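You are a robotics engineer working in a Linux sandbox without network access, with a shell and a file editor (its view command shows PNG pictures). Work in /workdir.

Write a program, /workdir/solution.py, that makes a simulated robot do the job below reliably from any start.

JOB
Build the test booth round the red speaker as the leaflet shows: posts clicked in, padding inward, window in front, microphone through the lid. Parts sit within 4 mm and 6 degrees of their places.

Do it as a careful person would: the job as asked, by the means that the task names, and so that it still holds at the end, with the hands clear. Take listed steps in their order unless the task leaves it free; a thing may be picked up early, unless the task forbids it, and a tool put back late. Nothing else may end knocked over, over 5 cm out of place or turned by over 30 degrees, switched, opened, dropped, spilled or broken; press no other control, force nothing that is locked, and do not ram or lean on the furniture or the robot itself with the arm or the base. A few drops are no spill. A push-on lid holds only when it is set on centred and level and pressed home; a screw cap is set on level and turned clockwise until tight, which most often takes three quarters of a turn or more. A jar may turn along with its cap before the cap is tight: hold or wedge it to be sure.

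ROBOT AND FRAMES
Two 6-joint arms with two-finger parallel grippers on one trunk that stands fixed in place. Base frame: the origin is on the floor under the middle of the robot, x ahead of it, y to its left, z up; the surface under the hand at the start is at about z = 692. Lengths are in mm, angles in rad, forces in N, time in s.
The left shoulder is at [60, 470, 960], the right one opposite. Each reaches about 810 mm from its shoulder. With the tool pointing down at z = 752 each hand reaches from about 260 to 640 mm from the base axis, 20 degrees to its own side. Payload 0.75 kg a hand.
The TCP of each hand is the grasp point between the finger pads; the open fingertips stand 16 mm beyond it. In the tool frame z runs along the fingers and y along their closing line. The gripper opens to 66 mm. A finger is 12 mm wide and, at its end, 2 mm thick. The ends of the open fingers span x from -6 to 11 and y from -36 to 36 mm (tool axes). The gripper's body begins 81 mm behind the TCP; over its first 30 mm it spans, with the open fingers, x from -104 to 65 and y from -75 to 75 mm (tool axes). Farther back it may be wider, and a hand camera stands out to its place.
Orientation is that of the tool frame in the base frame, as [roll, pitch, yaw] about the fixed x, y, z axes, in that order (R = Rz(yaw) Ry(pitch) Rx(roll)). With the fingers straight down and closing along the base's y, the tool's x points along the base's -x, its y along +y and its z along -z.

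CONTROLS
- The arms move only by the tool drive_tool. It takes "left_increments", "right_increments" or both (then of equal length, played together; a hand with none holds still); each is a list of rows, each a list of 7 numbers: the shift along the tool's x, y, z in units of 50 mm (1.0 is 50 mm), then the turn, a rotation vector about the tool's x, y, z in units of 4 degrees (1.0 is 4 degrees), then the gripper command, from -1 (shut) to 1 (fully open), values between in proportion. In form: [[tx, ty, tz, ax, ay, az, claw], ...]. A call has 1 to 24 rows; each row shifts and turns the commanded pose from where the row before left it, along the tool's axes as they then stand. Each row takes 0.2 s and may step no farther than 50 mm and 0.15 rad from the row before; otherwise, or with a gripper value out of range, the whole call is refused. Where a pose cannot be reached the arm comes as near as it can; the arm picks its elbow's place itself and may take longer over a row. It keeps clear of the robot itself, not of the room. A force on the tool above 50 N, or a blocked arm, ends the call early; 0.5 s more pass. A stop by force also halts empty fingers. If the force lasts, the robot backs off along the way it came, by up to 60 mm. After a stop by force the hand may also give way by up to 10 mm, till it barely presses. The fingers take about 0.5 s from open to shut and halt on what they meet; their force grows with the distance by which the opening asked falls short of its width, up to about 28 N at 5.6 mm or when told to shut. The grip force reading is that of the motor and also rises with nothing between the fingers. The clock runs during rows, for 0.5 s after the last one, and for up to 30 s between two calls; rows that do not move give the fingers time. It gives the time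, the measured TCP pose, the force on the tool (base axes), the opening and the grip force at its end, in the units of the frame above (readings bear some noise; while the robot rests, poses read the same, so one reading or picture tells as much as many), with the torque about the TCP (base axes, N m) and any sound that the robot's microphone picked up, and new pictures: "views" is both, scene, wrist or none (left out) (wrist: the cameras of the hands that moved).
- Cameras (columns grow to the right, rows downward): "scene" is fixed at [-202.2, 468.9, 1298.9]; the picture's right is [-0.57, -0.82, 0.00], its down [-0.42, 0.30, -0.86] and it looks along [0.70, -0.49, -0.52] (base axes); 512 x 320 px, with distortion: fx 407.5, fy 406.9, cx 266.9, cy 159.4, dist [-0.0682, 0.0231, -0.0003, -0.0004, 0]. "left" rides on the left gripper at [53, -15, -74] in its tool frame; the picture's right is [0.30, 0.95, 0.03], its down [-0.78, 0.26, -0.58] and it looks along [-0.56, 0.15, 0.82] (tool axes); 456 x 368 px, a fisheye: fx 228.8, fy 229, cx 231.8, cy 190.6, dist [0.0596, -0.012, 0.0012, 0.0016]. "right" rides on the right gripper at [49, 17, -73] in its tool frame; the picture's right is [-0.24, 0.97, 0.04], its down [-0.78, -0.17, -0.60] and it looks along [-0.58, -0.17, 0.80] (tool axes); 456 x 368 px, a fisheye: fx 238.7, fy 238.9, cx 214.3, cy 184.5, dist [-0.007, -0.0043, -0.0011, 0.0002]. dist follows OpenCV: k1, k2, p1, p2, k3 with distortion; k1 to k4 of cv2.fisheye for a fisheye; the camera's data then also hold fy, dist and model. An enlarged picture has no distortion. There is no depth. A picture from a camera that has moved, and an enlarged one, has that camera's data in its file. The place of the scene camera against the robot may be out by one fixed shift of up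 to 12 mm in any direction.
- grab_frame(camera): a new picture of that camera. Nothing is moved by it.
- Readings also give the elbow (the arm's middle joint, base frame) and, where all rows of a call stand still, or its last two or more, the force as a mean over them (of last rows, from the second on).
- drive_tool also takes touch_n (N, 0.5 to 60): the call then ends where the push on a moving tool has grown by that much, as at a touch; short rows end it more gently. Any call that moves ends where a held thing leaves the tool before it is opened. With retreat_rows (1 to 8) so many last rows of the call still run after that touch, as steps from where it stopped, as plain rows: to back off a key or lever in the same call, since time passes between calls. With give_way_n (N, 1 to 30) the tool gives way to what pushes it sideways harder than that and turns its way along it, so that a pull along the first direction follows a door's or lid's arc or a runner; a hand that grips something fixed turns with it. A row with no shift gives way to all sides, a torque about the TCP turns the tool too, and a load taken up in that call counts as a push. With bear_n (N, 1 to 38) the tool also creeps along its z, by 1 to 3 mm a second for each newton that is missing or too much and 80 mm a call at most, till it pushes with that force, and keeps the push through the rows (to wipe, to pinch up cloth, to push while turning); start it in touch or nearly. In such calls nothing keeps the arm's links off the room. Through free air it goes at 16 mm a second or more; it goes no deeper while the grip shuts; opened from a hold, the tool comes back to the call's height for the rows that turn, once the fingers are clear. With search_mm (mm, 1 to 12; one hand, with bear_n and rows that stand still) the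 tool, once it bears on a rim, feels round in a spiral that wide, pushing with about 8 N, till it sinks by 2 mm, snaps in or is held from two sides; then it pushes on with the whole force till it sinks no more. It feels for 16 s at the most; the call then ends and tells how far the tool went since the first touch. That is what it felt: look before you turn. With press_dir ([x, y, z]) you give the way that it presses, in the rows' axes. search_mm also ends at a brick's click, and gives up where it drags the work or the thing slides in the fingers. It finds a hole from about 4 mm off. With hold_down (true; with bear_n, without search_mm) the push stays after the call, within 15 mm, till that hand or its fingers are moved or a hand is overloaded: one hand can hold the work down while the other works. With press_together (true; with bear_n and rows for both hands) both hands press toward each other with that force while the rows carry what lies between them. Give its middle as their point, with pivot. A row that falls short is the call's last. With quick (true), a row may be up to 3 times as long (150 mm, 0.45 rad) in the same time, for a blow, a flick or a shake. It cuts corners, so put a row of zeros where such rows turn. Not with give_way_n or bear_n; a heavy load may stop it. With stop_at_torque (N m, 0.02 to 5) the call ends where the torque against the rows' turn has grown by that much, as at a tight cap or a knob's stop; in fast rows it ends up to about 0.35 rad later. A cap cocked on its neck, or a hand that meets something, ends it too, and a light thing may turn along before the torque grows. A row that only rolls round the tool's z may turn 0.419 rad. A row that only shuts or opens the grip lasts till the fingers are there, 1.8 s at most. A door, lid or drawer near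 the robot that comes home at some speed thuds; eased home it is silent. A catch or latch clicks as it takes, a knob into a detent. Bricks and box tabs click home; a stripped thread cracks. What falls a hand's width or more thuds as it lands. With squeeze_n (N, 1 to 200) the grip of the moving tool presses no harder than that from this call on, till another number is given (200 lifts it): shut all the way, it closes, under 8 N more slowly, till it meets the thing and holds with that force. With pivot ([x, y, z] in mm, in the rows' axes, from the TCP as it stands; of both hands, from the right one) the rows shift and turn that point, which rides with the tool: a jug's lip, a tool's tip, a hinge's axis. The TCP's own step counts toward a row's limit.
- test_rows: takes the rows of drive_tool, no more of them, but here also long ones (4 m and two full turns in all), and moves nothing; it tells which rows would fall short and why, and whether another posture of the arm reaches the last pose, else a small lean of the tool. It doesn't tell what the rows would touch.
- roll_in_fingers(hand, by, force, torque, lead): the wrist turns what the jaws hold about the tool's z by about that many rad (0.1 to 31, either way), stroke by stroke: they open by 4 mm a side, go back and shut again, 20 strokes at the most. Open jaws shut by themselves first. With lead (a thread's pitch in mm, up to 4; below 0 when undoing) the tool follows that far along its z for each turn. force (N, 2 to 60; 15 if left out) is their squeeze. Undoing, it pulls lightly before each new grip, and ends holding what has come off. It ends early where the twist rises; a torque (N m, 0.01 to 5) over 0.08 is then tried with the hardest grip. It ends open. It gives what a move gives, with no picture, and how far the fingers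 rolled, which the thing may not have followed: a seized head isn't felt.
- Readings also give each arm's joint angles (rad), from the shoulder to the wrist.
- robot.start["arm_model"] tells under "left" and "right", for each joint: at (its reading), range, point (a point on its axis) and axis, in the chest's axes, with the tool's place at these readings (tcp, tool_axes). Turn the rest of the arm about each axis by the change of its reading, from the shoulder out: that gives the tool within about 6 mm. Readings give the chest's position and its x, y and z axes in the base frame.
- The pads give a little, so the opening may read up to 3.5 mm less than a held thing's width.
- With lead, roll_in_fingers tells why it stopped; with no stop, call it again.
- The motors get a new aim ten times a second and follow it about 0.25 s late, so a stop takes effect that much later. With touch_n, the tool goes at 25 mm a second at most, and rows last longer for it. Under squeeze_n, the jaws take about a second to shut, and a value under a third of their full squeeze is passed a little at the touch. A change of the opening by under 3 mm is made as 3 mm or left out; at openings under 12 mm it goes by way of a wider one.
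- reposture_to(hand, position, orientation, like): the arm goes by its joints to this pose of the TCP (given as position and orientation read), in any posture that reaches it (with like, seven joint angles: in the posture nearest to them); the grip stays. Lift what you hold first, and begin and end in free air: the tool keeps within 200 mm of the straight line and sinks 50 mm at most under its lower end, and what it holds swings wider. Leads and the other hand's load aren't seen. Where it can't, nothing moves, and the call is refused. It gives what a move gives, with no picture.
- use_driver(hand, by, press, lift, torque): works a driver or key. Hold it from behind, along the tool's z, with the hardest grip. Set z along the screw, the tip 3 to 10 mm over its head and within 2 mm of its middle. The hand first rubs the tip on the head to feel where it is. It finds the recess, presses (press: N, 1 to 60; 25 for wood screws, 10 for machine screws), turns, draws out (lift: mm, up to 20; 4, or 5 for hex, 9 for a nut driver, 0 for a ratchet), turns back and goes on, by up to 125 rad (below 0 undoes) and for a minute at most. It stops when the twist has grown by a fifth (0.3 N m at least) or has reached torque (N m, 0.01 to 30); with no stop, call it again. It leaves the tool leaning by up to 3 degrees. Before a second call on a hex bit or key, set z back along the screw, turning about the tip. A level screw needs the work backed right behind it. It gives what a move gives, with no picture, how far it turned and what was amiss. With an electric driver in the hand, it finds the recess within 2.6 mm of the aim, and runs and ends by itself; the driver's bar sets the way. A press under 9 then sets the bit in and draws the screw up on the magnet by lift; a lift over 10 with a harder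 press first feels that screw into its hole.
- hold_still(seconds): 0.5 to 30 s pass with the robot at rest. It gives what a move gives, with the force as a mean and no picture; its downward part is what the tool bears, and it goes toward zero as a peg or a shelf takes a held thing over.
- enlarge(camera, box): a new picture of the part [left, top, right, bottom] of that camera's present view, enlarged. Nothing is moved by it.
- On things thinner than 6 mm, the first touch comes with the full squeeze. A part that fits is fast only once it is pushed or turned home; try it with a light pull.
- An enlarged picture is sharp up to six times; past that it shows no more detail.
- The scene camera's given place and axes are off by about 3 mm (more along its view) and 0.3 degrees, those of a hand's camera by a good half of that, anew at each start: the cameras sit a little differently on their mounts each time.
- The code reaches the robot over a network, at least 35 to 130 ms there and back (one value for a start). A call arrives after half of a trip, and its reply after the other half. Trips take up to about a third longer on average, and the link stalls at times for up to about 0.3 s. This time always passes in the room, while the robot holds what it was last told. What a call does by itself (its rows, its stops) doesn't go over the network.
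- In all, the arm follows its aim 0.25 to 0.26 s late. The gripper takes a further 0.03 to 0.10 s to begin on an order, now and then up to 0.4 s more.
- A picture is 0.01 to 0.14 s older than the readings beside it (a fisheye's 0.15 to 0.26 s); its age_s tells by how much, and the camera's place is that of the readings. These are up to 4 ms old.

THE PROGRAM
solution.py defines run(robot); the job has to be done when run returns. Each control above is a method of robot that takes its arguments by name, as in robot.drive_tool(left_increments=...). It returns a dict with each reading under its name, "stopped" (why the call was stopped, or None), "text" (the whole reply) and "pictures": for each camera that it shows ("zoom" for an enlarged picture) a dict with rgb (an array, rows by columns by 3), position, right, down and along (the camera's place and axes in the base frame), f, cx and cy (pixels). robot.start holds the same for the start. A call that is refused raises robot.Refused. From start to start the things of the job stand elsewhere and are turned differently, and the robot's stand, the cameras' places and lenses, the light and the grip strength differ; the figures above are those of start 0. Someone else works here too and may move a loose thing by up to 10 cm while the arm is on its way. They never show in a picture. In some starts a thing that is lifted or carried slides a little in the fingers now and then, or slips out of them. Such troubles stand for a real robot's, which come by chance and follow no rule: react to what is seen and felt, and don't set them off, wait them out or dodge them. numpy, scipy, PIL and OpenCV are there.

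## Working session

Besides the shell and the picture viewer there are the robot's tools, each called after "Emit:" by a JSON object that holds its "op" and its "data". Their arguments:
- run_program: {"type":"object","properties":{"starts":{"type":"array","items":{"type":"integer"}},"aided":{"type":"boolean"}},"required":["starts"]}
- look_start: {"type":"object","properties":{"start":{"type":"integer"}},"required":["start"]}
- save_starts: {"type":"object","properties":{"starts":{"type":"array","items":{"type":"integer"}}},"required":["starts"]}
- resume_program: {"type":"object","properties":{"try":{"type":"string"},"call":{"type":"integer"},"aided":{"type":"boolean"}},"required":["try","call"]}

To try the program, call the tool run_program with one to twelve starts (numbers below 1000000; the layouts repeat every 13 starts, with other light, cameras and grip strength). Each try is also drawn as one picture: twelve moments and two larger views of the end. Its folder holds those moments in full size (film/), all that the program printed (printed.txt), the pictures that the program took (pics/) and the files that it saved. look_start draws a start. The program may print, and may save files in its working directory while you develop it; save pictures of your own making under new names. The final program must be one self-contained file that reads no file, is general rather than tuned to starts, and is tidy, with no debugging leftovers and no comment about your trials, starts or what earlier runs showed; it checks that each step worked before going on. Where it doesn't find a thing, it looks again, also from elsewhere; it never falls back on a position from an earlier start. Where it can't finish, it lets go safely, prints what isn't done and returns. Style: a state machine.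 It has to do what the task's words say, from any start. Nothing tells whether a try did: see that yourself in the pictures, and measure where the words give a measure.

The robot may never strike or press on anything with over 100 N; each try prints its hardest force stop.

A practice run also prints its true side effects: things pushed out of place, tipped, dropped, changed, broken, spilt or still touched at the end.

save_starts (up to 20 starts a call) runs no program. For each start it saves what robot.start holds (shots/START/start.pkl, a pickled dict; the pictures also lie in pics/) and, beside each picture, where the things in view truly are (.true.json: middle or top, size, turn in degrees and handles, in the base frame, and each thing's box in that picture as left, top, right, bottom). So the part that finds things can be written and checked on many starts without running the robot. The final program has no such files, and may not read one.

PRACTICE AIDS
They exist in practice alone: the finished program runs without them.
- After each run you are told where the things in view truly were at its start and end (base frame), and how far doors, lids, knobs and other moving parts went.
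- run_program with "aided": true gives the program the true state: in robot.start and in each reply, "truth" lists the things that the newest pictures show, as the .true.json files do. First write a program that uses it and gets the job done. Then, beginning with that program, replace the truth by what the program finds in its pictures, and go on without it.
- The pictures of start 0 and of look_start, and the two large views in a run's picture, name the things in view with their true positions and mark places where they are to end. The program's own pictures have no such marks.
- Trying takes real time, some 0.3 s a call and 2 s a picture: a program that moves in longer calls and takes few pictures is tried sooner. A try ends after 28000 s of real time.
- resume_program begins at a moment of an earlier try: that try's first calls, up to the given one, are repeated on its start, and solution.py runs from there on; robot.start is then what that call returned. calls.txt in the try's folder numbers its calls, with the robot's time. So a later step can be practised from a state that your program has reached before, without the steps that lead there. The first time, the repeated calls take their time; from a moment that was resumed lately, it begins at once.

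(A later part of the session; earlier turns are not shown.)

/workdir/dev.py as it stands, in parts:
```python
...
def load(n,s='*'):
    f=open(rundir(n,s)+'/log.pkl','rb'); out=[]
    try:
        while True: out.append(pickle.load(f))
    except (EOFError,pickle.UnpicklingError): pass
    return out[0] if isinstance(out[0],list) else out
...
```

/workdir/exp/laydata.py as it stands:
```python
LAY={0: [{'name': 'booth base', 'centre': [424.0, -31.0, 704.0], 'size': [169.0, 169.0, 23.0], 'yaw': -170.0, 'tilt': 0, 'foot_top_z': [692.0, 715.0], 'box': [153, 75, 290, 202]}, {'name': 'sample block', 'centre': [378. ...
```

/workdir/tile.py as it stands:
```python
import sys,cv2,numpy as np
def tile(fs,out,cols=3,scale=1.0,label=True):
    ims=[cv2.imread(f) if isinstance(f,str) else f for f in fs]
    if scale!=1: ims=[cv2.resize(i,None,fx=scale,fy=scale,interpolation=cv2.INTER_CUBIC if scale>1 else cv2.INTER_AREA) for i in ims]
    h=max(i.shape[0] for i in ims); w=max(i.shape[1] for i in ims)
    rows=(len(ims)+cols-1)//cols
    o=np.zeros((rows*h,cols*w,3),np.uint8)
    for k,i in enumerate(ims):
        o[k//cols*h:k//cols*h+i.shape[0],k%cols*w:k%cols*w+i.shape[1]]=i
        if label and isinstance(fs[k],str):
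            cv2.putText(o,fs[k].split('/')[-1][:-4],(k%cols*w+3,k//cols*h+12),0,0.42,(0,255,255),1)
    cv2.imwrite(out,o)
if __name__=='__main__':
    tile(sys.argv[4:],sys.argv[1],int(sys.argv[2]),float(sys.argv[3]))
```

```bash
cd /workdir && awk '/== shift/{n++} n==1' runs/022_start59/dbg.txt | cut -c1-130 | head -30;  awk '/== shift/{n++} n==2' runs/022_start57/dbg.txt | cut -c1-130 | head -18; awk '/== window/{n++} n==1' runs/022_start57/dbg.txt | grep -v 'fit' | cut -c1-110 | head -60
```

```text
== shift base post left [-36.61 -16.04] -19.969630816709792
  fit 138 ok post 0.83/186 all 0.86 chi 2 [0.  0.3 0. ] [ 0.  -0.  -0.3] call 561
  fit 139 ok post 0.82/192 all 0.85 chi 22 [-0.1 -0.2 -0.1] [ 0.   0.  -0.1] call 564
   grasp [0.01 0.12 0.5 ]
   drag [-1.78  0.8  -0.02] [-1.07  0.48  0.  ] -1.2007999132236005 [-7.9  4.7  1.5]
   drag [-3.17  0.49 -0.34] [-2.97  0.77  0.  ] -3.275566359430968 [ 16.2 -18.7  -5.3]
   drag [-4.38 -2.42 -0.28] [-5.6  -0.68  0.  ] -5.174537415439598 [  9.2 -11.1  -3.9]
   drag [-5.51 -3.47 -0.01] [-8.91 -2.76  0.  ] -6.849623512800404 [ 14.2 -12.6  -5.1]
   drag [-6.33 -4.7  -0.15] [-12.7   -5.58   0.  ] -8.609722804773893 [ 14.4 -13.1  -4.9]
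   drag [-7.41 -5.08  0.31] [-17.15  -8.63   0.  ] -10.425925059665545 [-4.4  8.8  0.2]
   drag [-8.76 -4.42 -0.04] [-22.41 -11.28   0.  ] -11.79103339975599 [ 20.5 -15.1  -2.8]
   drag [-8.39 -5.36  0.21] [-25.  -14.5   0. ] -13.647333805175416 [ 21.1 -15.3  -4.1]
   drag [-7.59 -5.16  0.25] [-25.  -17.6   0. ] -15.691496145519361 [-3.1 10.9  0.4]
   drag [-7.77 -4.76  0.38] [-25.   -20.45   0.  ] -16.425473049555713 [-6.5 17.9  1.8]
   drag [-8.22 -4.52  0.59] [-25.   -23.16   0.  ] -16.555430537082735 [-10.   20.3   4.6]
  fit 140 ok base 0.92/72 all 0.86 chi 24 [-12.4 -13.8   0. ] [-0.  -0.  12.1] call 588
 now [-10.27   6.52  -0.12] -4.501310529569543
== shift base post left [-37.01 -16.5 ] -10.105045167963535
  fit 151 ok post 0.84/184 all 0.83 chi 2 [-0.2 -0.1  0.1] [-0.  -0.  -0.2] call 591
  fit 152 ok post 0.89/166 all 0.86 chi 15 [ 0.1 -0.2 -0.1] [-0. -0.  0.] call 594
   grasp [-0.42 -0.16  0.09]
   drag [-4.74 -1.87  0.08] [-2.85 -1.12  0.  ] -0.8561753769269279 [ 6.2 -4.8 -3.1]
   drag [-9.68 -3.56  0.25] [-8.65 -3.26  0.  ] -1.686082488623852 [ 16.9 -15.7  -5.3]
   drag [-11.46  -7.56   0.46] [-15.53  -7.8    0.  ] -3.036312740156092 [ 19.2 -15.7  -4.8]
   drag [-14.81  -9.84   0.44] [-24.41 -13.7    0.  ] -3.9486899541621723 [ 20.1 -13.3  -5.8]
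   drag [-15.44 -11.51   0.6 ] [-25.  -20.6   0. ] -4.751907626485243 [20.6 -9.7 -5.3]
   drag [-15.83 -10.95   0.75] [-25. -25.   0.] -5.78967432940415 [-7.  22.4  4.6]
   drag [-15.26  -6.82   1.  ] [-25. -25.   0.] -5.694353660903193 [-9.4 24.   6.3]
  fit 153 ok base 0.67/93 all 0.78 chi 9 [-4.9 -5.1  0. ] [ 0. -0.  5.] call 615
 now [-9.67  0.07 -0.09] -0.5845246648402256
== padded wall [-66.1   0.    0. ] call 615 7.8 L50@[42. 89.] R50@[14. 89.] [-7.54  2.13]
  fit 154 ok padded wall 1.00/82 all 0.97 chi 3 [-0.5  0.3  0.3] [-0.1  0.  -0.1] call 619
  fit 155 ok padded wall 1.00/86 all 0.88 chi 16 [-0.6  0.3 -0. ] [-0. -0. -0.] call 623
   grasp [-0.12  0.22  0.14]
  fit 156 ok padded wall 0.99/67 all 0.99 chi 2 [ 2.7  0.9 -1.3] [ 0.3 -1.2 -0.2] call 631
== window [  0.  -66.1   0. ] call 682 6.6 L60@[-42.  78.] R30@[ 0. 76.] [-7.58  2.25]
   grasp [-0.23 -0.09  0.19]
 then 5.9 L60@[-42.  78.] R30@[ 0. 76.]
   grasp [ 0.32 -0.18 -0.23]
 then 1.9 R30@[ 0. 76.]
   seen [  0.7   0.5 116.8   0.1   0.1  -0.3] [116.75 116.74 116.85 116.85]
   peck (0, 0) 4 [ 0.3 -0.6 99.7  0.  -0.  -0. ] 104.0 [12.  17.6  2.6]
   seen [ 0.6 -0.4 99.8 -0.1 -0.3 -0.1] [100.09 100.1   99.55  99.56]
   down [ 0.2 -0.5 86.2 -0.  -0.2 -0.1] [11.8 17.1  2. ]
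   down [ 0.1 -0.2 71.9  0.  -0.2 -0.2] [13.2 17.3  1.4]
   down [ 0.1 -0.3 57.6 -0.  -0.1  0. ] [12.6 16.3  0.8]
   down [-1.2 -0.4 46.9 -0.1  0.3  0.2] [2.5 4.  1.8]
   down [-0.3  0.4 33.2  0.2  0.   0.1] [0.9 1.2 2.8]
   down [ 0.4  0.2 19.3 -0.  -0.2  0. ] [1.2 1.7 2.6]
   down [-0.3 -0.2  6.9 -0.  -0.  -0.3] [0.1 0.1 3.7]
   down [-1.9 -0.6  6.   0.1  0.7 -0. ] [1.4 4.7 9.5]
   push [-1.5 -0.2  6.1  0.3  0.6  0.2] [0.8 2.1 6.4]
   push [-0.9  0.2  5.7  0.3  0.4  0.1] [-5.8 -8.2  7.2]
   press 6 [-0.7 -0.3  5.7  0.1  0.3  0.2] [-5.1 -8.6  7.4] False
   press 14 [-0.9 -0.4  5.5 -0.   0.3  0.1] [ 2.8  3.5 16.6] False
   seen [-0.8  0.4  5.8  0.2  0.4 -0.1] [5.37 5.35 6.21 6.2 ]
   seen [  0.1   0.6 117.7   0.1   0.2   0.1] [117.5  117.49 117.96 117.96]
   peck (0, 0) 4 [  0.1   0.3 101.1   0.   -0.1  -0.3] 104.0 [10.3 13.   1.3]
   peck (0, 0) 7 [ 0.1  0.3 96.7  0.2 -0.2  0. ] 104.0 [13.2 17.2  2.6]
   seen [-0.1 -0.1 96.9 -0.  -0.2 -0. ] [97.15 97.15 96.67 96.67]
   down [ 0.5 -0.  82.6  0.  -0.2 -0.1] [12.6 16.3  2. ]
   down [ 0.2 -0.  68.2  0.  -0.1  0.1] [13.1 17.5  0.8]
   down [-0.1  0.6 54.1  0.1 -0.  -0.1] [12.  15.6  0.5]
   down [ 0.5 -0.3 39.5 -0.1 -0.3 -0.2] [0.8 1.7 2.9]
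   down [ 0.8 -0.2 24.9 -0.1 -0.3 -0.3] [1.5 0.5 2. ]
   down [ 0.4  0.2 10.5  0.1 -0.2 -0. ] [1.6 1.1 2.4]
   down [-1.3 -0.4  4.9 -0.   0.4 -0. ] [-0.2  0.8  6.9]
   down [-1.4 -0.6  4.7 -0.   0.5  0.1] [-0.5  5.  10.3]
   push [-1.3 -0.3  4.8  0.1  0.5  0. ] [-2.2 -3.2  6. ]
   push [-1.2 -0.2  4.7  0.1  0.5 -0.1] [-4.9 -7.7  7.5]
   press 6 [-1.1 -0.5  4.6 -0.   0.4 -0. ] [ 2.9  4.3 11.9] False
   press 14 [-1.2 -0.4  4.5 -0.   0.4 -0.1] [ 3.8  6.3 18.8] False
   seen [-0.4 -0.2  5.3  0.1  0.1 -0.2] [5.2  5.19 5.35 5.35]
   seen [  0.6   0.1 116.8  -0.   -0.1  -0.2] [116.84 116.84 116.74 116.74]
   peck (0, 0) 4 [ -0.    0.4 101.7   0.1  -0.   -0.1] 104.0 [11.5 17.   3. ]
   peck (0, 0) 7 [-0.3 -0.  97.3  0.1 -0.   0. ] 104.0 [13.4 17.7  2.2]
   seen [-0.1  0.1 97.3 -0.1 -0.1 -0. ] [97.46 97.46 97.23 97.24]
   down [-0.4 -0.6 83.9 -0.1  0.   0.2] [13.7 16.9  2.2]
   down [-0.5 -0.3 70.6  0.1 -0.1  0.2] [12.7 17.5  1. ]
   down [-0.6 -0.2 58.3 -0.   0.1 -0. ] [11.4 15.   1.4]
   down [-0.3  0.3 44.7  0.   0.1 -0.1] [11.6 15.3 -0.5]
   down [-0.6 -0.7 34.6 -0.2  0.3 -0. ] [1.7 3.  0.9]
   down [-0.9 -1.  28.9 -0.5  0.2  0.1] [0.6 1.5 3. ]
   down [-1.1 -1.1 23.1 -0.4  0.5 -0.1] [2.  1.2 2.8]
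   down [-0.9 -1.2 17.1 -0.3  0.5  0.1] [-0.6  1.6  4.1]
   down [-1.1 -1.3 12.  -0.3  0.4  0.1] [0.  0.7 3.7]
   down [-1.1 -1.4  7.8 -0.4  0.4 -0. ] [-0.9  0.1  3.4]
   down [-1.2 -1.4  7.7 -0.4  0.4 -0. ] [0.3 1.3 3.1]
   push [ 1.8  0.2  6.3 -0.1 -0.2 -0.1] [ -7.2 -11.1  -2.2]
   push [ 1.5  0.5  5.1  0.2 -0.3 -0.1] [-1.4 -2.9  4.6]
   down [-0.9 -0.7  5.3 -0.2  0.2 -0. ] [0.  1.5 2.4]
   push [-0.1 -0.   4.8 -0.1  0.  -0. ] [-3.1 -2.6  2. ]
   push [-0.4 -0.1  4.7 -0.   0.   0. ] [-2.7 -4.   4. ]
   press 6 [ 1.2  0.2  5.   0.1 -0.2  0.1] [ 0.1 -0.7  4.4] False
   press 14 [ 1.6  0.3  4.5  0.3 -0.2  0.1] [ 2.7  3.1 13.6] False
```

```bash
cd /workdir; awk '/== window/{n++} n==1' runs/022_start57/dbg.txt | grep -n -A2 'press 14' | cut -c1-120 | head -8;  awk '/== window/{n++} n==1' runs/022_start57/dbg.txt | grep -A60 SETBACK | grep -v 'fit\|down' | cut -c1-110 | head -30
```

```text
30:   press 14 [-0.9 -0.4  5.5 -0.   0.3  0.1] [ 2.8  3.5 16.6] False
31-  fit 177 ok base 0.91/147 all 0.91 chi 8 [0.1 0.1 0.1] [ 0.  0. -0.] call 746
32-  fit 178 ok window 0.85/27 all 0.85 chi 1 [ 0.3 -0.  -0.2] [-0.  -0.3 -0. ] call 746
--
53:   press 14 [-1.2 -0.4  4.5 -0.   0.4 -0.1] [ 3.8  6.3 18.8] False
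54-  fit 183 ok base 0.95/150 all 0.91 chi 5 [ 0. -0.  0.] [ 0. -0. -0.] call 775
55-  fit 184 ok window 0.81/26 all 0.81 chi 0 [ 0.  -0.   0.1] [-0.   0.1 -0. ] call 775
--
SETBACK the right arm does not reach 844
 then 8.6 R30@[ 0. 76.] L-130@[ 0. 23.] R40@[14. 76.]
   grasp [-0.3   0.2   0.35]
 then 5.1 L-130@[ 0. 23.] R40@[14. 76.]
   grasp [ 0.39 -0.01  0.07]
 then 0.9 R40@[14. 76.]
   seen [ -2.7  -1.2 116.   -0.4   0.6  -0.1] [115.39 115.42 116.63 116.66]
   peck (0, 0) 4 [ 0.7 -0.3 96.6  0.2 -0.2  0.1] 103.1 [11.  16.5  1.5]
   seen [-0.1 -0.4 97.3  0.   0.4  0.1] [96.96 96.96 97.65 97.64]
   press 6 [-0.9 -0.4  0.3 -0.1  0.2  0.1] [-2.5 -4.7  6.1] False
   press 14 [-0.9 -0.2  0.1 -0.1  0.2  0. ] [ 0.5  0.9 14.6] False
   seen [-0.2 -0.3  0.6 -0.   0.1  0.1] [0.43 0.44 0.67 0.67]
 final [0.74 0.36] [0.64 0.19 0.34]
== lid [ 0.   0.  95.7] call 926 0.2 R20@[ 0. 25.] [-7.71  2.13]
   grasp [ 0.06 -0.3   0.14]
 then 0.1 R20@[ 0. 25.]
   seen [ 3.3  1.3 16.3  0.4 -0.3  0.5] [16.14 15.42 17.18 16.46]
   peck (0, 0) 4 [ 0.5 -0.3  2.3  0.  -0.1  0. ] 6.1 [1.  0.8 1.1]
   seen [-0.4  0.3  2.   0.2 -0.3 -0.1] [2.01 1.33 2.6  1.92]
   press 6 [-0.8 -0.1  0.6  0.   0.  -0. ] [ 5.6  3.3 10.8] False
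   press 14 [-0.9 -0.1  0.5 -0.2  0.2 -0.1] [ 4.3  2.4 17.1] False
   seen [-0.3 -0.4  0.3 -0.1  0.  -0.1] [0.31 0.43 0.16 0.28]
 final [0.7  0.16] [-0.3  -0.48  0.41]
== microphone [ 0.   0.  84.5] call 967 0.4 R20@[ 0. 70.] [-7.65  1.82]
   grasp [-0.11  0.2   0.02]
 then 0.3 R20@[ 0. 70.]
```

```bash
cd /workdir && rm -f v/a.png; python3 tile.py v/a.png 3 1.2 runs/022_start57/f178_0.jpg runs/022_start57/f178_1.jpg runs/022_start59/f108_0.jpg runs/022_start59/f109_0.jpg runs/022_start63/f114_0.jpg runs/022_start63/f115_0.jpg
```

```text
(no output)
```

View /workdir/v/a.png

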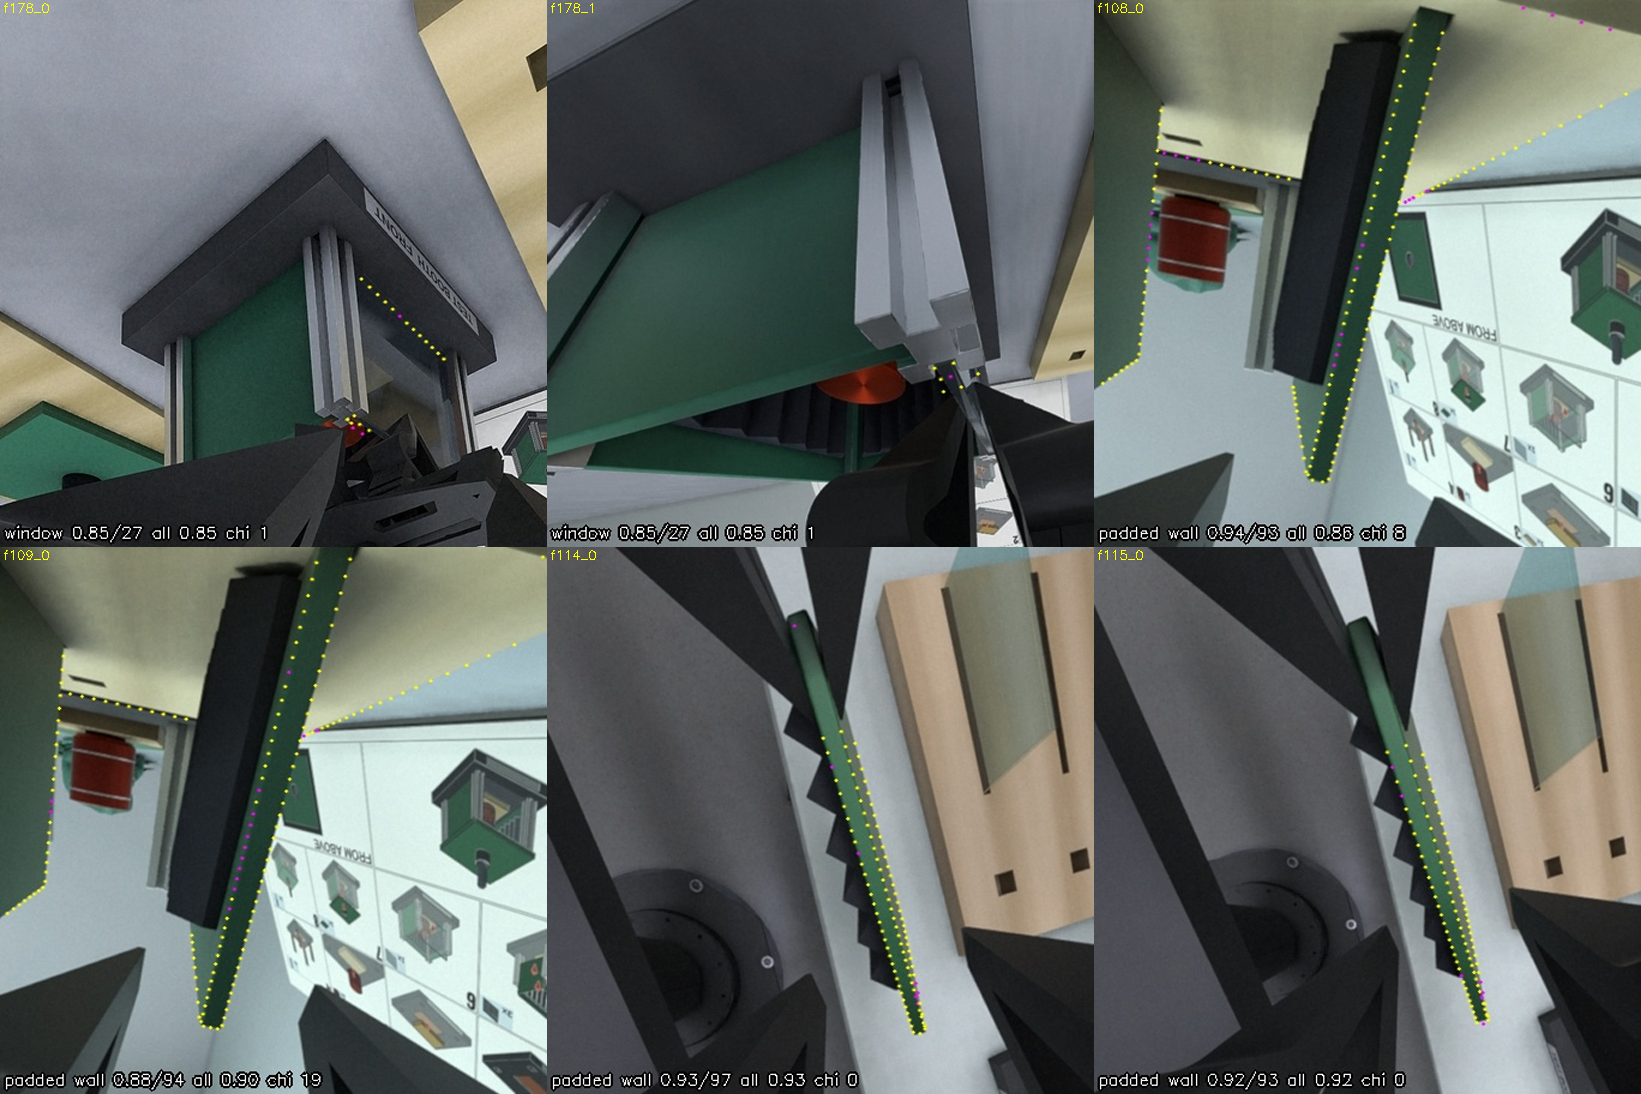

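```bash
cd /workdir && cat exp/plan3.py src/f_chain.py src/i_space.py; python3 - <<'E'
from dev import *
C=[x for x in load(22,57) if x[0]!='note']
print(C[0][2]['arm_model']['right']['joints'] if 'joints' in C[0][2]['arm_model']['right'] else C[0][2]['arm_model']['right'].keys())
for i in range(730,745):
    n,k,r=C[i]; s='right'
    if s+'_force' in r: print(i,n,r[s+'_position'],r[s+'_force'],r[s+'_torque'],r[s+'_joint angles'])
E
```

```text
import sys; sys.path.insert(0,'/workdir')
import dev
from dev import *
def describe(p): return '%.1f '%p.cost+' '.join('%s%d@%d,%d'%(h.arm.side[0].upper(),round(np.arctan2(-h.grasp.axes[2,0],-h.grasp.axes[2,2])/DEG),*h.grasp.point[[0,2]].round()) for h in p.holds)
dev.describe=describe
def getjob(k):
    j=undump('/workdir/jobs/%s.pkl'%k)
    class R: n=0
    for a in j.arms: a.robot=R; a.hand.read=PARK*(1 if a.side=='left' else -1,1,1,1,1,1)
    for t in j.bench.things:
        if isinstance(t,Part): t.shape=t.kind.shape; t.origin=Place(t.kind,t.parent,t.seat,t.local)
    return j
def settle(part,pl): part.put(pl.stand,pl.local,(0,)*6,pl.seat); part.pressed=True
if __name__=='__main__':
  for k in sys.argv[1:]:
    j=getjob(k); out=[]; t=time.time()
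    while j._open_places():
        try: nx=j.choose()
        except Setback as e: nx=None
        p=j.plan
        if nx==j.shift:
            s=j.shifting; W=s.stand.world(); s.stand.local=s.stand.local@inv(W)@s.motion@W; p.holds=[s.hold]; p.cost=s.hold.cost
            out.append('SHIFT %s %s %.0f by %s %s %s'%(s.stand.kind.name,(s.motion@W-W)[:2,3].round(),yaw_of(s.motion)/DEG,s.handle.kind.name,s.handle.seat[:2].round(),describe(p))); continue
        why='' if p.holds else 'take %.1f place %.1f'%(p.easiest_taking(),p.easiest_placing())
        out.append(p.kind.name.split()[-1][:3]+' '+describe(p)+why+' VIA'*p.stopover); settle(p.part,p.place); p.part.pressed=not p.stopover
    print(k,'%.0fs'%(time.time()-t),' | '.join(out[2:-2]),flush=True)

# ---------------------------------------------------------------- the arm's chain of joints

def about_y(angle):
    c, s = math.cos(angle), math.sin(angle)
    return np.array([[c, 0, s], [0, 1, 0], [-s, 0, c]])


def about_z(angle):
    c, s = math.cos(angle), math.sin(angle)
    return np.array([[c, -s, 0], [s, c, 0], [0, 0, 1]])


class Chain:
    """Waist, shoulder, elbow and a three-joint wrist, with the same signs for both arms."""

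    MOVING = [0, 1, 3, 4, 5, 6]

    def __init__(self, model, chest):
        point, axis = apply(chest, model["point"]), np.array(model["axis"]) @ chest[:3, :3].T
        tcp = apply(chest, model["tcp"])
        self.shoulder = point[1]
        upper, fore = point[3] - point[1], point[5] - point[3]
        self.upper, self.fore, self.hand = norm(upper), norm(fore), norm(tcp - point[5])
        self.signs = np.sign([axis[0, 2], 1, 1, axis[4] @ fore, 1, axis[6] @ (tcp - point[5])])
        at = self.joints(model["at"])
        self.crook = math.atan2(upper @ about_z(at[0])[:, 0], upper[2]) - at[1]
        self.low, self.high = np.sort(np.array(model["range"])[self.MOVING] * self.signs[:, None], axis=1).T

    def joints(self, reading):
        return np.array(reading)[self.MOVING] * self.signs

    def links(self, q):
        """Tool pose, and a point on each joint's axis with that axis."""
        waist = about_z(q[0])
        elbow = self.shoulder + waist @ about_y(q[1] + self.crook)[:, 2] * self.upper
        forearm = waist @ about_y(q[1] + q[2])
        wrist = elbow + forearm[:, 2] * self.fore
        rolled = forearm @ about_z(q[3])
        axes = rolled @ about_y(q[4]) @ about_z(q[5])
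        return (pose(wrist + axes[:, 2] * self.hand, axes),
                np.array([self.shoulder, self.shoulder, elbow, wrist, wrist, wrist]),
                np.array([Z, waist[:, 1], waist[:, 1], forearm[:, 2], rolled[:, 1], axes[:, 2]]))

    def tool(self, q):
        return self.links(q)[0]

    def rates(self, q):
        """For each joint, the tool's shift and turn per rad."""
        tool, points, axes = self.links(q)
        return np.hstack([np.cross(axes, tool[:3, 3] - points), axes])

    def solve(self, tool, near=None):
        """Joint angles for a tool pose, elbow up and wrist bent forward; None beyond the arm's length."""
        wrist = tool[:3, 3] - tool[:3, 2] * self.hand - self.shoulder
        gap = norm(wrist)
        bend = (gap ** 2 - self.upper ** 2 - self.fore ** 2) / (2 * self.upper * self.fore)
        if abs(bend) >= 1:
            return None
        bend = math.acos(bend)
        waist = math.atan2(wrist[1], wrist[0])
        pitch = (math.atan2(math.hypot(wrist[0], wrist[1]), wrist[2])
                 - math.atan2(self.fore * math.sin(bend), self.upper + self.fore * math.cos(bend)))
        rest = (about_z(waist) @ about_y(pitch + bend)).T @ tool[:3, :3]
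        q = np.array([waist, pitch - self.crook, bend + self.crook, math.atan2(rest[1, 2], rest[0, 2]),
                      math.acos(max(-1, min(1, rest[2, 2]))), math.atan2(rest[2, 1], -rest[2, 0])])
        return q if near is None else near + wrap(q - near)

    def room(self, q):
        """Angle left before a joint's end, a stretched elbow or a straight wrist; below 0 if there is none."""
        if q is None:
            return -1.0
        return min((q - self.low).min(), (self.high - q).min(), (q[2] - self.crook - 0.2) / 2, 2.7 - q[2], q[4] - 0.2)



# ---------------------------------------------------------------- free space

def moved_balls(frame, balls):
    return np.column_stack([apply(frame, balls[:, :3]), balls[:, 3]])


def ball_gap(first, second):
    return (cdist(first[:, :3], second[:, :3]) - first[:, 3:] - second[:, 3]).min(1)


def tool_balls(arm, opening=None):
    """The hand at this opening; without one, the hand as it is now with what it holds."""
    balls = hand_balls(arm.width if opening is None else opening, arm.camera.on_tool[:3, 3])
    if opening is None and arm.load is not None:
        balls = np.concatenate([balls, moved_balls(arm.load.local, arm.load.kind.balls * arm.load.scale[[0, 1, 2, 0]])])
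    return balls


def arm_balls(arm, joints, on_tool):
    tool, points, _ = arm.chain.links(joints)
    shares = np.linspace(0, 1, 7)[:, None]
    forearm = np.column_stack([points[2] + shares * (points[3] - points[2]), np.full(7, 42)])
    return moved_balls(arm.hand.parent.local, np.concatenate([moved_balls(tool, on_tool), forearm]))


class Boxes:
    def __init__(self, nodes):
        boxes = [(inv(node.world() @ pose(middle * node.scale)), half * node.scale)
                 for node in nodes for middle, half in node.shape.boxes]
        self.frames = np.concatenate([frame[:3] for frame, _ in boxes]).astype(np.float32)
        self.halves = np.concatenate([half for _, half in boxes]).astype(np.float32)

    def gap(self, balls):
        local = self.frames[:, :3] @ balls[:, :3].T.astype(np.float32) + self.frames[:, 3:]
        out = (np.abs(local) - self.halves[:, None]).reshape(-1, 3, len(balls))
        return (np.sqrt((np.maximum(out, 0) ** 2).sum(1)) + np.minimum(out.max(1), 0)).min(0) - balls[:, 3]


class Space:
    """Where one arm can go, with the other arm (unless it is `alone`) and these things as they stand now."""

    MARGIN = 24.0

    def __init__(self, arm, things, alone=False):
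        self.arm, self.on_tool = arm, tool_balls(arm)
        self.boxes = Boxes([thing for thing in things if thing is not arm.load])
        other = arm.other
        self.other = None if alone else arm_balls(other, other.hand.joints, tool_balls(other, other.width))

    def gaps(self, path, on_tool=None):
        """Clearance at each of these postures."""
        balls = np.concatenate([arm_balls(self.arm, q, self.on_tool if on_tool is None else on_tool) for q in path])
        gaps = self.boxes.gap(balls)
        if self.other is not None:
            gaps = np.minimum(gaps, ball_gap(balls, self.other))
        return gaps.reshape(len(path), -1).min(1)

    def posture(self, tool):
        joints = self.arm.joints_for(tool)
        return joints if self.arm.room(joints) > 0 else None

    def _detours(self, ends, count):
        """Postures above and round the two ends of a way, and drawn-in postures between them."""
        found = []
        for k in range(count):
            for joints in ends:
                tool = self.arm.tool_at(joints)
                inward = unit((self.arm.chain.shoulder - tool[:3, 3]) * (1, 1, 0))
                way = unit(Z + inward * RANDOM.uniform(0, k / 6) + RANDOM.normal(size=3) * min(k / 25, 0.8))
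                found.append(self.posture(shifted(tool, way * RANDOM.uniform(20, 190))))
            middle = ends[0] + RANDOM.uniform(0, 1) * (ends[1] - ends[0])
            middle[1:3] = RANDOM.uniform(-0.5, 0.3), RANDOM.uniform(1.0, 1.8)
            found.append(middle)
        found = [joints for joints in found if joints is not None]
        return [joints for joints, gap in zip(found, self.gaps(found)) if gap > 8]

    def route(self, start, end):
        """A clear joint path, or None: the shortest chain of detours whose legs prove free."""
        tips = np.array([self.arm.chain.tool(joints)[:3, 3] for joints in (start, end)])
        end_gaps = np.minimum(self.gaps([start, end]) - 1.5, 8)
        for count, margin in ((8, self.MARGIN), (24, self.MARGIN), (40, self.MARGIN / 2)):
            stops = np.array([start, end, *self._detours((start, end), count)])
            lengths = cdist(*[stops * (4, 4, 3, 1.5, 1.5, 0.7)] * 2) + 0.3
            proven = set()

            def free(a, b):
                path = joint_line(self.arm.chain, stops[a], stops[b], 22)
                away = cdist([self.arm.chain.tool(joints)[:3, 3] for joints in path], tips)
                return np.all(self.gaps(path) > np.minimum((end_gaps + margin / 150 * away).min(1), margin))

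            for _ in range(12 * count):
                before = dijkstra(lengths, indices=1, return_predecessors=True)[1]
                if before[0] < 0:
                    break
                order = [0]
                while order[-1] != 1:
                    order.append(before[order[-1]])
                legs = list(zip(order, order[1:]))
                for leg in legs:
                    if leg not in proven and not free(*leg):
                        lengths[leg] = lengths[leg[::-1]] = 0
                        break
                    proven.add(leg)
                else:
                    return [joints for a, b in legs for joints in joint_line(self.arm.chain, stops[a], stops[b])]
        return None

    def viewpoints(self, target, distances, count=200):
        """Free postures from which the hand's camera looks toward the target, each with the camera's frame."""
        found = []
        bearing = math.atan2(*(target - self.arm.chain.shoulder)[1::-1])
        for _ in range(count):
            heading, lean, spin, aside = RANDOM.uniform((-1.3, -0.3, -1.6, -0.05), (1.3, 1.3, 1.6, 0.5))
            axes = tool_axes(bearing + heading, lean) @ about_z(spin)
            gaze = axes @ unit((-aside, 0, 1)) * RANDOM.uniform(*distances)
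            tool = pose(target - gaze - axes @ self.arm.camera.on_tool[:3, 3], axes)
            joints = self.posture(tool)
            if joints is not None and self.arm.room(joints) > 0.12:
                found.append((joints, tool @ self.arm.camera.on_tool))
        gaps = self.gaps([joints for joints, _ in found]) if found else []
        return [view for view, gap in zip(found, gaps) if gap > 1.6 * self.MARGIN]
dict_keys(['at', 'range', 'point', 'axis', 'slides', 'tcp', 'tool_axes'])
732 reposture_to [499.8, -15.6, 981.9] [11.8, 17.1, 2.0] [-0.08, 0.12, 0.05] [0.934, 0.82, 0.0, 0.653, -0.449, 1.311, 0.925]
733 reposture_to [499.8, -15.7, 967.5] [13.2, 17.3, 1.4] [-0.1, 0.14, 0.0] [0.934, 0.815, 0.0, 0.712, -0.454, 1.265, 0.946]
734 reposture_to [499.4, -15.6, 953.1] [12.6, 16.3, 0.8] [-0.06, 0.11, 0.02] [0.934, 0.808, 0.0, 0.773, -0.461, 1.21, 0.967]
735 reposture_to [500.0, -15.6, 942.4] [2.5, 4.0, 1.8] [-0.05, 0.12, 0.02] [0.934, 0.805, 0.0, 0.815, -0.469, 1.169, 0.984]
736 reposture_to [499.5, -15.9, 928.6] [0.9, 1.2, 2.8] [-0.18, 0.02, 0.0] [0.934, 0.813, 0.0, 0.845, -0.475, 1.141, 0.998]
737 reposture_to [499.0, -15.9, 914.7] [1.2, 1.7, 2.6] [-0.08, 0.14, 0.0] [0.934, 0.82, 0.0, 0.878, -0.478, 1.107, 1.019]
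738 reposture_to [499.4, -15.4, 902.2] [0.1, 0.1, 3.7] [-0.12, 0.1, -0.04] [0.934, 0.833, 0.0, 0.897, -0.489, 1.079, 1.04]
739 reposture_to [499.7, -14.7, 901.2] [1.4, 4.7, 9.5] [-0.23, -0.19, -0.12] [0.937, 0.831, 0.0, 0.908, -0.504, 1.066, 1.049]
740 drive_tool [499.4, -14.8, 901.3] [0.8, 2.1, 6.4] [-0.01, -0.47, -0.12] [0.937, 0.829, 0.0, 0.909, -0.503, 1.065, 1.044]
741 drive_tool [499.2, -15.2, 901.0] [-5.8, -8.2, 7.2] [0.19, -0.68, 0.04] [0.935, 0.831, 0.0, 0.908, -0.499, 1.07, 1.042]
742 drive_tool [499.2, -15.1, 901.0] [-5.1, -8.6, 7.4] [0.2, -0.19, 0.12] [0.935, 0.829, 0.0, 0.909, -0.496, 1.066, 1.04]
743 drive_tool [499.4, -15.2, 900.8] [2.8, 3.5, 16.6] [-0.17, -0.16, -0.02] [0.934, 0.829, 0.0, 0.911, -0.496, 1.065, 1.042]
744 reposture_to [498.9, -15.7, 901.7] [-6.8, -7.2, -2.4] [0.1, -0.01, 0.03] [0.935, 0.829, 0.0, 0.908, -0.496, 1.073, 1.042]
```

```bash
cd /workdir && rm -f v/a.png; python3 - <<'E'
from dev import *
C=[x for x in load(22,57) if x[0]!='note']
ims=[]
for i in (745,):
    p=C[i][2]['pictures']['zoom']; im=cv2.imdecode(p['rgb'],1)[:,:,::-1]
    ims.append(cv2.resize(np.clip(im[190:380,240:430]*1.8,0,255).astype(np.uint8),None,fx=3,fy=3,interpolation=cv2.INTER_CUBIC))
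im=cv2.imread('runs/022_start57/f178_0.jpg'); ims.append(cv2.resize(im[190:380,240:430],None,fx=3,fy=3))
for n in ('172_0','174_0','174_1','176_0'): ims.append(cv2.resize(cv2.imread('runs/022_start57/f%s.jpg'%n),(570,570)))
cv2.imwrite('v/a.png',np.vstack([np.hstack(ims[:3]),np.hstack(ims[3:])]))
E
awk '/== window/{n++} n==1' runs/022_start57/dbg.txt | head -18 | cut -c1-120
```

```text
== window [  0.  -66.1   0. ] call 682 6.6 L60@[-42.  78.] R30@[ 0. 76.] [-7.58  2.25]
  fit 167 ok window 0.99/101 all 0.94 chi 1 [0.4 0.3 0.1] [-0.  -0.   0.1] call 687
  fit 168 ok window 0.97/101 all 0.89 chi 4 [-0.7 -0.1 -0.1] [-0.   0.   0.1] call 691
   grasp [-0.23 -0.09  0.19]
  fit 169 ok window 0.94/89 all 0.94 chi 2 [ 2.3  0.4 -1.4] [ 0.3 -1.3  0.4] call 699
 then 5.9 L60@[-42.  78.] R30@[ 0. 76.]
  fit 170 ok window 0.96/122 all 0.96 chi 3 [-2.  -0.1  1.4] [-0.2  1.  -0.2] call 704
  fit 171 ok window 0.94/121 all 0.94 chi 3 [-0.3  0.   0.2] [-0.   0.1 -0. ] call 708
   grasp [ 0.32 -0.18 -0.23]
  fit 172 ok window 0.93/81 all 0.93 chi 1 [-0.9  0.2 -0.3] [0.1 0.1 0. ] call 718
 then 1.9 R30@[ 0. 76.]
  fit 173 ok base 0.98/122 all 0.90 chi 2 [-0.2  0.2  0. ] [ 0.  0. -0.] call 725
  fit 174 ok window 0.90/108 all 0.90 chi 1 [0.2 0.1 0.2] [ 0.  -0.2 -0.1] call 725
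   seen [  0.7   0.5 116.8   0.1   0.1  -0.3] [116.75 116.74 116.85 116.85]
   peck (0, 0) 4 [ 0.3 -0.6 99.7  0.  -0.  -0. ] 104.0 [12.  17.6  2.6]
  fit 175 ok base 0.98/130 all 0.90 chi 1 [ 0.2  0.  -0. ] [ 0.  0. -0.] call 731
  fit 176 ok window 0.80/106 all 0.80 chi 1 [-0.5  0.   0. ] [ 0.   0.2 -0. ] call 731
   seen [ 0.6 -0.4 99.8 -0.1 -0.3 -0.1] [100.09 100.1   99.55  99.56]
```

View /workdir/v/a.png

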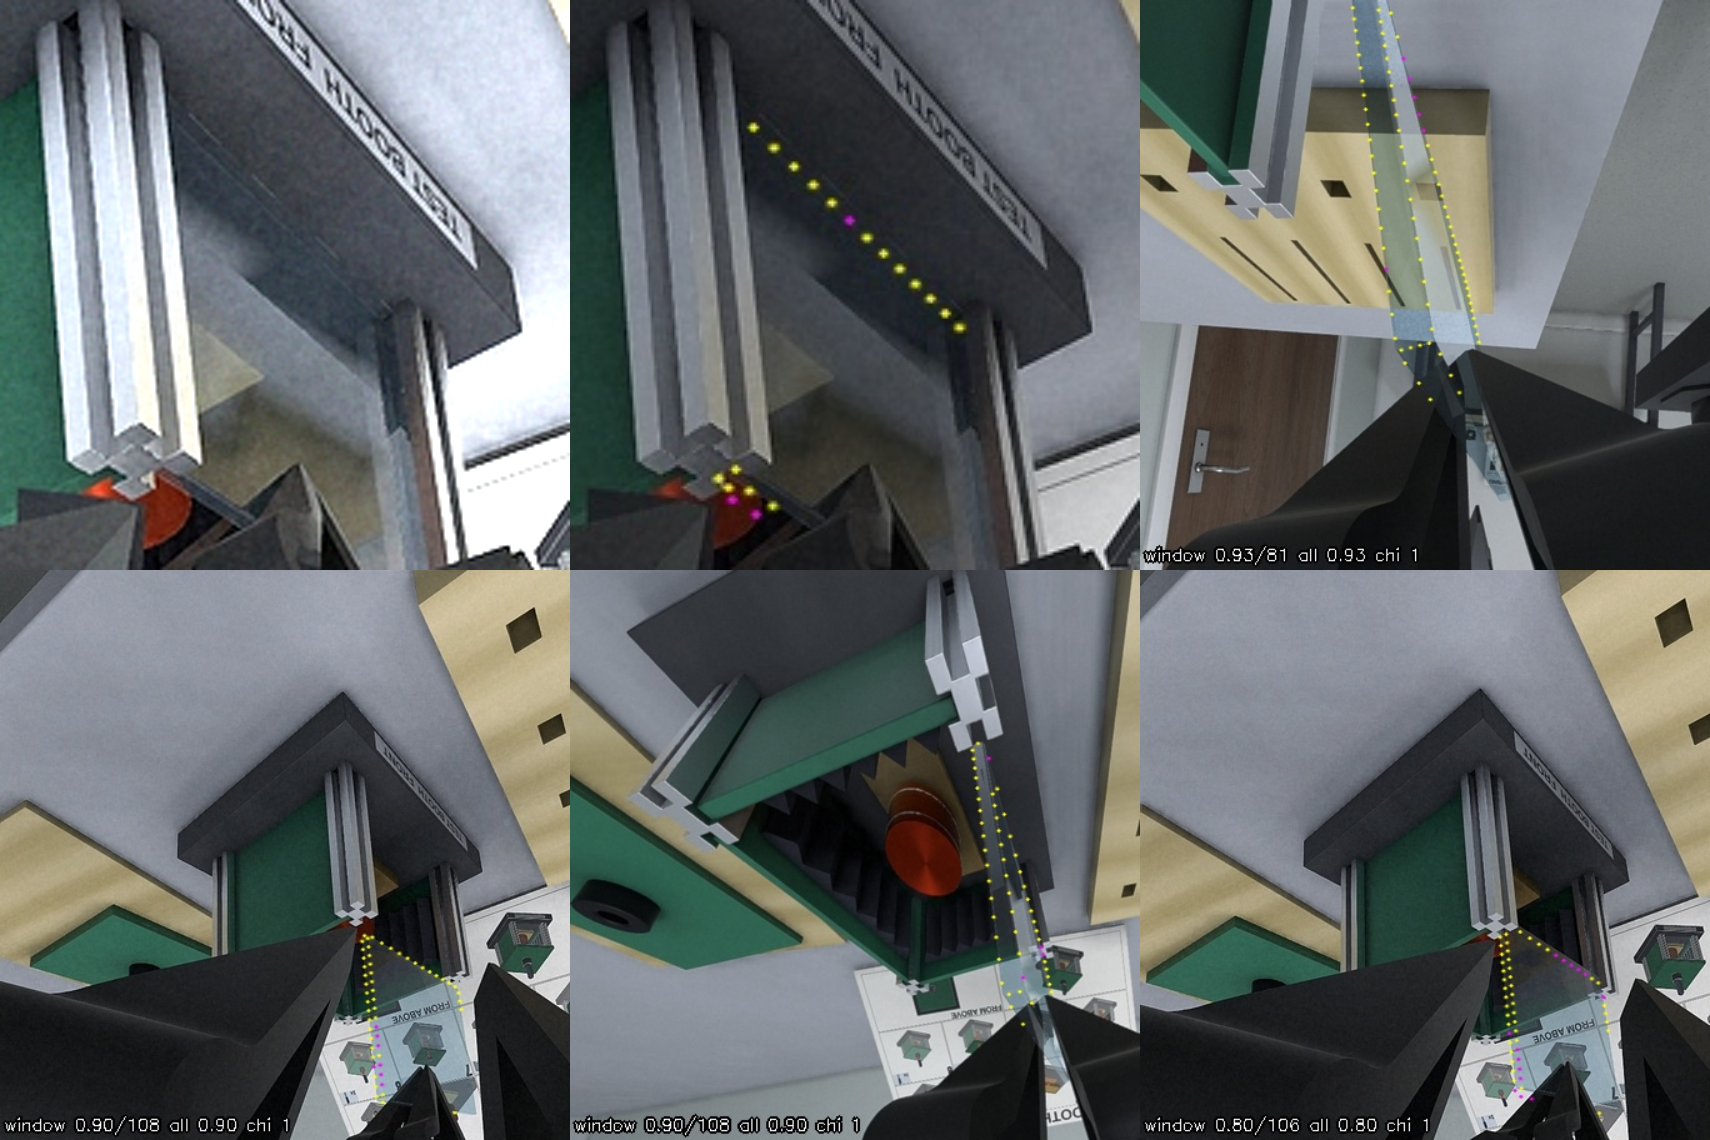

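```bash
cd /workdir && python3 - <<'E'
from dev import *
C=[x for x in load(22,57) if x[0]!='note']
for i in list(range(893,920)):
    n,k,r=C[i]; s='right'
    if s+'_force' in r: print(i,n,r[s+'_position'],r[s+'_force'],r[s+'_torque'],r[s+'_width'],r['left_position'])
print(C[743][2]['left_position'],C[743][2]['left_force'],C[738][2]['left_force'],C[743][2]['right_elbow'])
print([ (t['name'],t['centre'],t['size']) for t in LAY[5]])
E
rm -f v/a.png; ls runs/022_start57/film; grep -n ' 74[0-9]\b' runs/022_start57/calls.txt | head -3 | cut -c1-100;  sed -n 743,745p runs/022_start57/calls.txt | cut -c1-100
```

```text
893 reposture_to [363.5, -22.4, 975.6] [-5.3, -4.8, 0.7] [-0.01, -0.01, 0.06] 3.7 [385.4, 82.5, 961.3]
895 drive_tool [363.5, -22.5, 975.7] [-5.2, -4.1, 1.4] [0.04, 0.0, 0.05] 3.7 [260.9, 531.6, 1071.4]
896 drive_tool [371.1, -15.5, 996.2] [-4.2, -6.1, -1.4] [-0.06, 0.06, 0.11] 3.7 [260.9, 531.6, 1071.4]
897 drive_tool [510.7, -13.4, 1011.9] [1.0, 3.3, 3.3] [-0.2, -0.02, -0.05] 3.7 [260.9, 531.6, 1071.4]
898 drive_tool [510.8, -13.5, 1011.8] [2.0, 3.0, 2.0] [-0.19, -0.05, -0.01] 3.7 [438.5, 119.0, 1012.6]
901 reposture_to [509.7, -14.0, 1010.8] [0.9, 1.1, 0.4] [0.05, -0.11, -0.01] 3.7 [438.5, 119.0, 1012.6]
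902 reposture_to [507.9, -14.0, 1005.8] [8.7, 14.3, 1.7] [-0.07, 0.13, -0.03] 3.7 [438.5, 119.0, 1012.6]
903 reposture_to [508.4, -14.0, 1002.2] [4.5, 6.8, -0.7] [-0.01, 0.08, 0.07] 3.7 [438.5, 119.0, 1012.6]
904 reposture_to [508.6, -13.9, 992.2] [11.0, 16.5, 1.5] [-0.08, 0.11, -0.03] 3.7 [438.5, 119.0, 1012.6]
907 reposture_to [508.9, -14.3, 981.4] [1.2, 1.6, 2.6] [-0.09, 0.14, 0.01] 3.7 [438.5, 119.0, 1012.6]
908 reposture_to [508.7, -13.9, 967.1] [2.6, 4.0, 2.1] [-0.11, 0.09, -0.01] 3.7 [438.5, 119.0, 1012.6]
909 reposture_to [508.6, -13.9, 955.0] [0.2, 0.7, 2.2] [-0.04, 0.05, -0.07] 3.7 [438.5, 119.0, 1012.6]
910 reposture_to [508.9, -13.6, 943.1] [0.6, 1.9, 2.4] [-0.14, 0.09, -0.03] 3.7 [438.5, 119.0, 1012.6]
911 reposture_to [509.0, -13.5, 931.0] [0.0, 1.2, 2.6] [-0.12, 0.08, -0.02] 3.7 [438.5, 119.0, 1012.6]
912 reposture_to [509.0, -14.1, 918.4] [1.4, 1.5, 2.3] [-0.09, 0.1, -0.01] 3.7 [438.5, 119.0, 1012.6]
913 reposture_to [508.9, -13.5, 906.8] [0.9, 0.9, 2.4] [-0.12, 0.0, -0.01] 3.7 [438.5, 119.0, 1012.6]
914 reposture_to [508.1, -13.7, 895.7] [1.2, 1.6, 2.1] [-0.1, 0.1, -0.03] 3.7 [438.5, 119.0, 1012.6]
915 drive_tool [508.5, -13.3, 895.2] [-2.5, -4.7, 6.1] [0.19, -0.28, 0.15] 3.7 [438.5, 119.0, 1012.6]
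916 drive_tool [508.5, -13.5, 895.0] [0.5, 0.9, 14.6] [0.1, 0.0, 0.0] 3.7 [438.5, 119.0, 1012.6]
917 reposture_to [508.3, -13.3, 895.2] [1.1, 1.3, 0.2] [0.04, 0.22, 0.07] 3.7 [438.5, 119.0, 1012.6]
[329.2, 83.0, 1033.4] [-2.5, 6.2, -2.4] [-2.9, 6.7, -1.2] [215.1, -260.0, 1119.0]
[('booth base', [523.0, -84.0, 789.0], [175.0, 175.0, 25.0]), ('sample block', [393.0, -340.0, 792.0], [83.0, 52.0, 15.0]), ('red speaker', [404.0, -264.0, 809.0], [46.0, 46.0, 49.0]), ('clear window', [457.0, 235.0, 832.0], [110.0, 5.0, 102.0]), ('padded wall', [510.0, 226.0, 831.0], [110.0, 16.0, 102.0]), ('padded wall', [570.0, 216.0, 831.0], [110.0, 16.0, 102.0]), ('padded wall', [630.0, 206.0, 831.0], [110.0, 16.0, 102.0]), ('booth lid', [509.0, -366.0, 802.0], [148.0, 148.0, 36.0]), ('measuring microphone', [346.0, -428.0, 833.0], [20.0, 20.0, 98.0]), ('corner post', [438.0, 121.0, 849.0], [18.0, 18.0, 117.0]), ('corner post', [498.0, 111.0, 849.0], [18.0, 18.0, 117.0]), ('corner post', [558.0, 101.0, 849.0], [18.0, 18.0, 117.0]), ('corner post', [618.0, 91.0, 849.0], [18.0, 18.0, 117.0]), ('wall rack', [540.0, 174.0, 790.0], [222.0, 258.0, 27.0]), ('lid board', [464.0, -353.0, 795.0], [222.0, 258.0, 36.0])]
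00_0s.png
01_51s.png
02_96s.png
03_141s.png
04_209s.png
05_303s.png
06_386s.png
07_536s.png
08_736s.png
09_907s.png
10_1062s.png
11_1225s.png
601:601 740.0 s reposture_to
602:602 740.8 s reposture_to
603:603 741.6 s reposture_to
743 911.0 s drive_tool
744 911.8 s reposture_to
745 911.9 s enlarge
```

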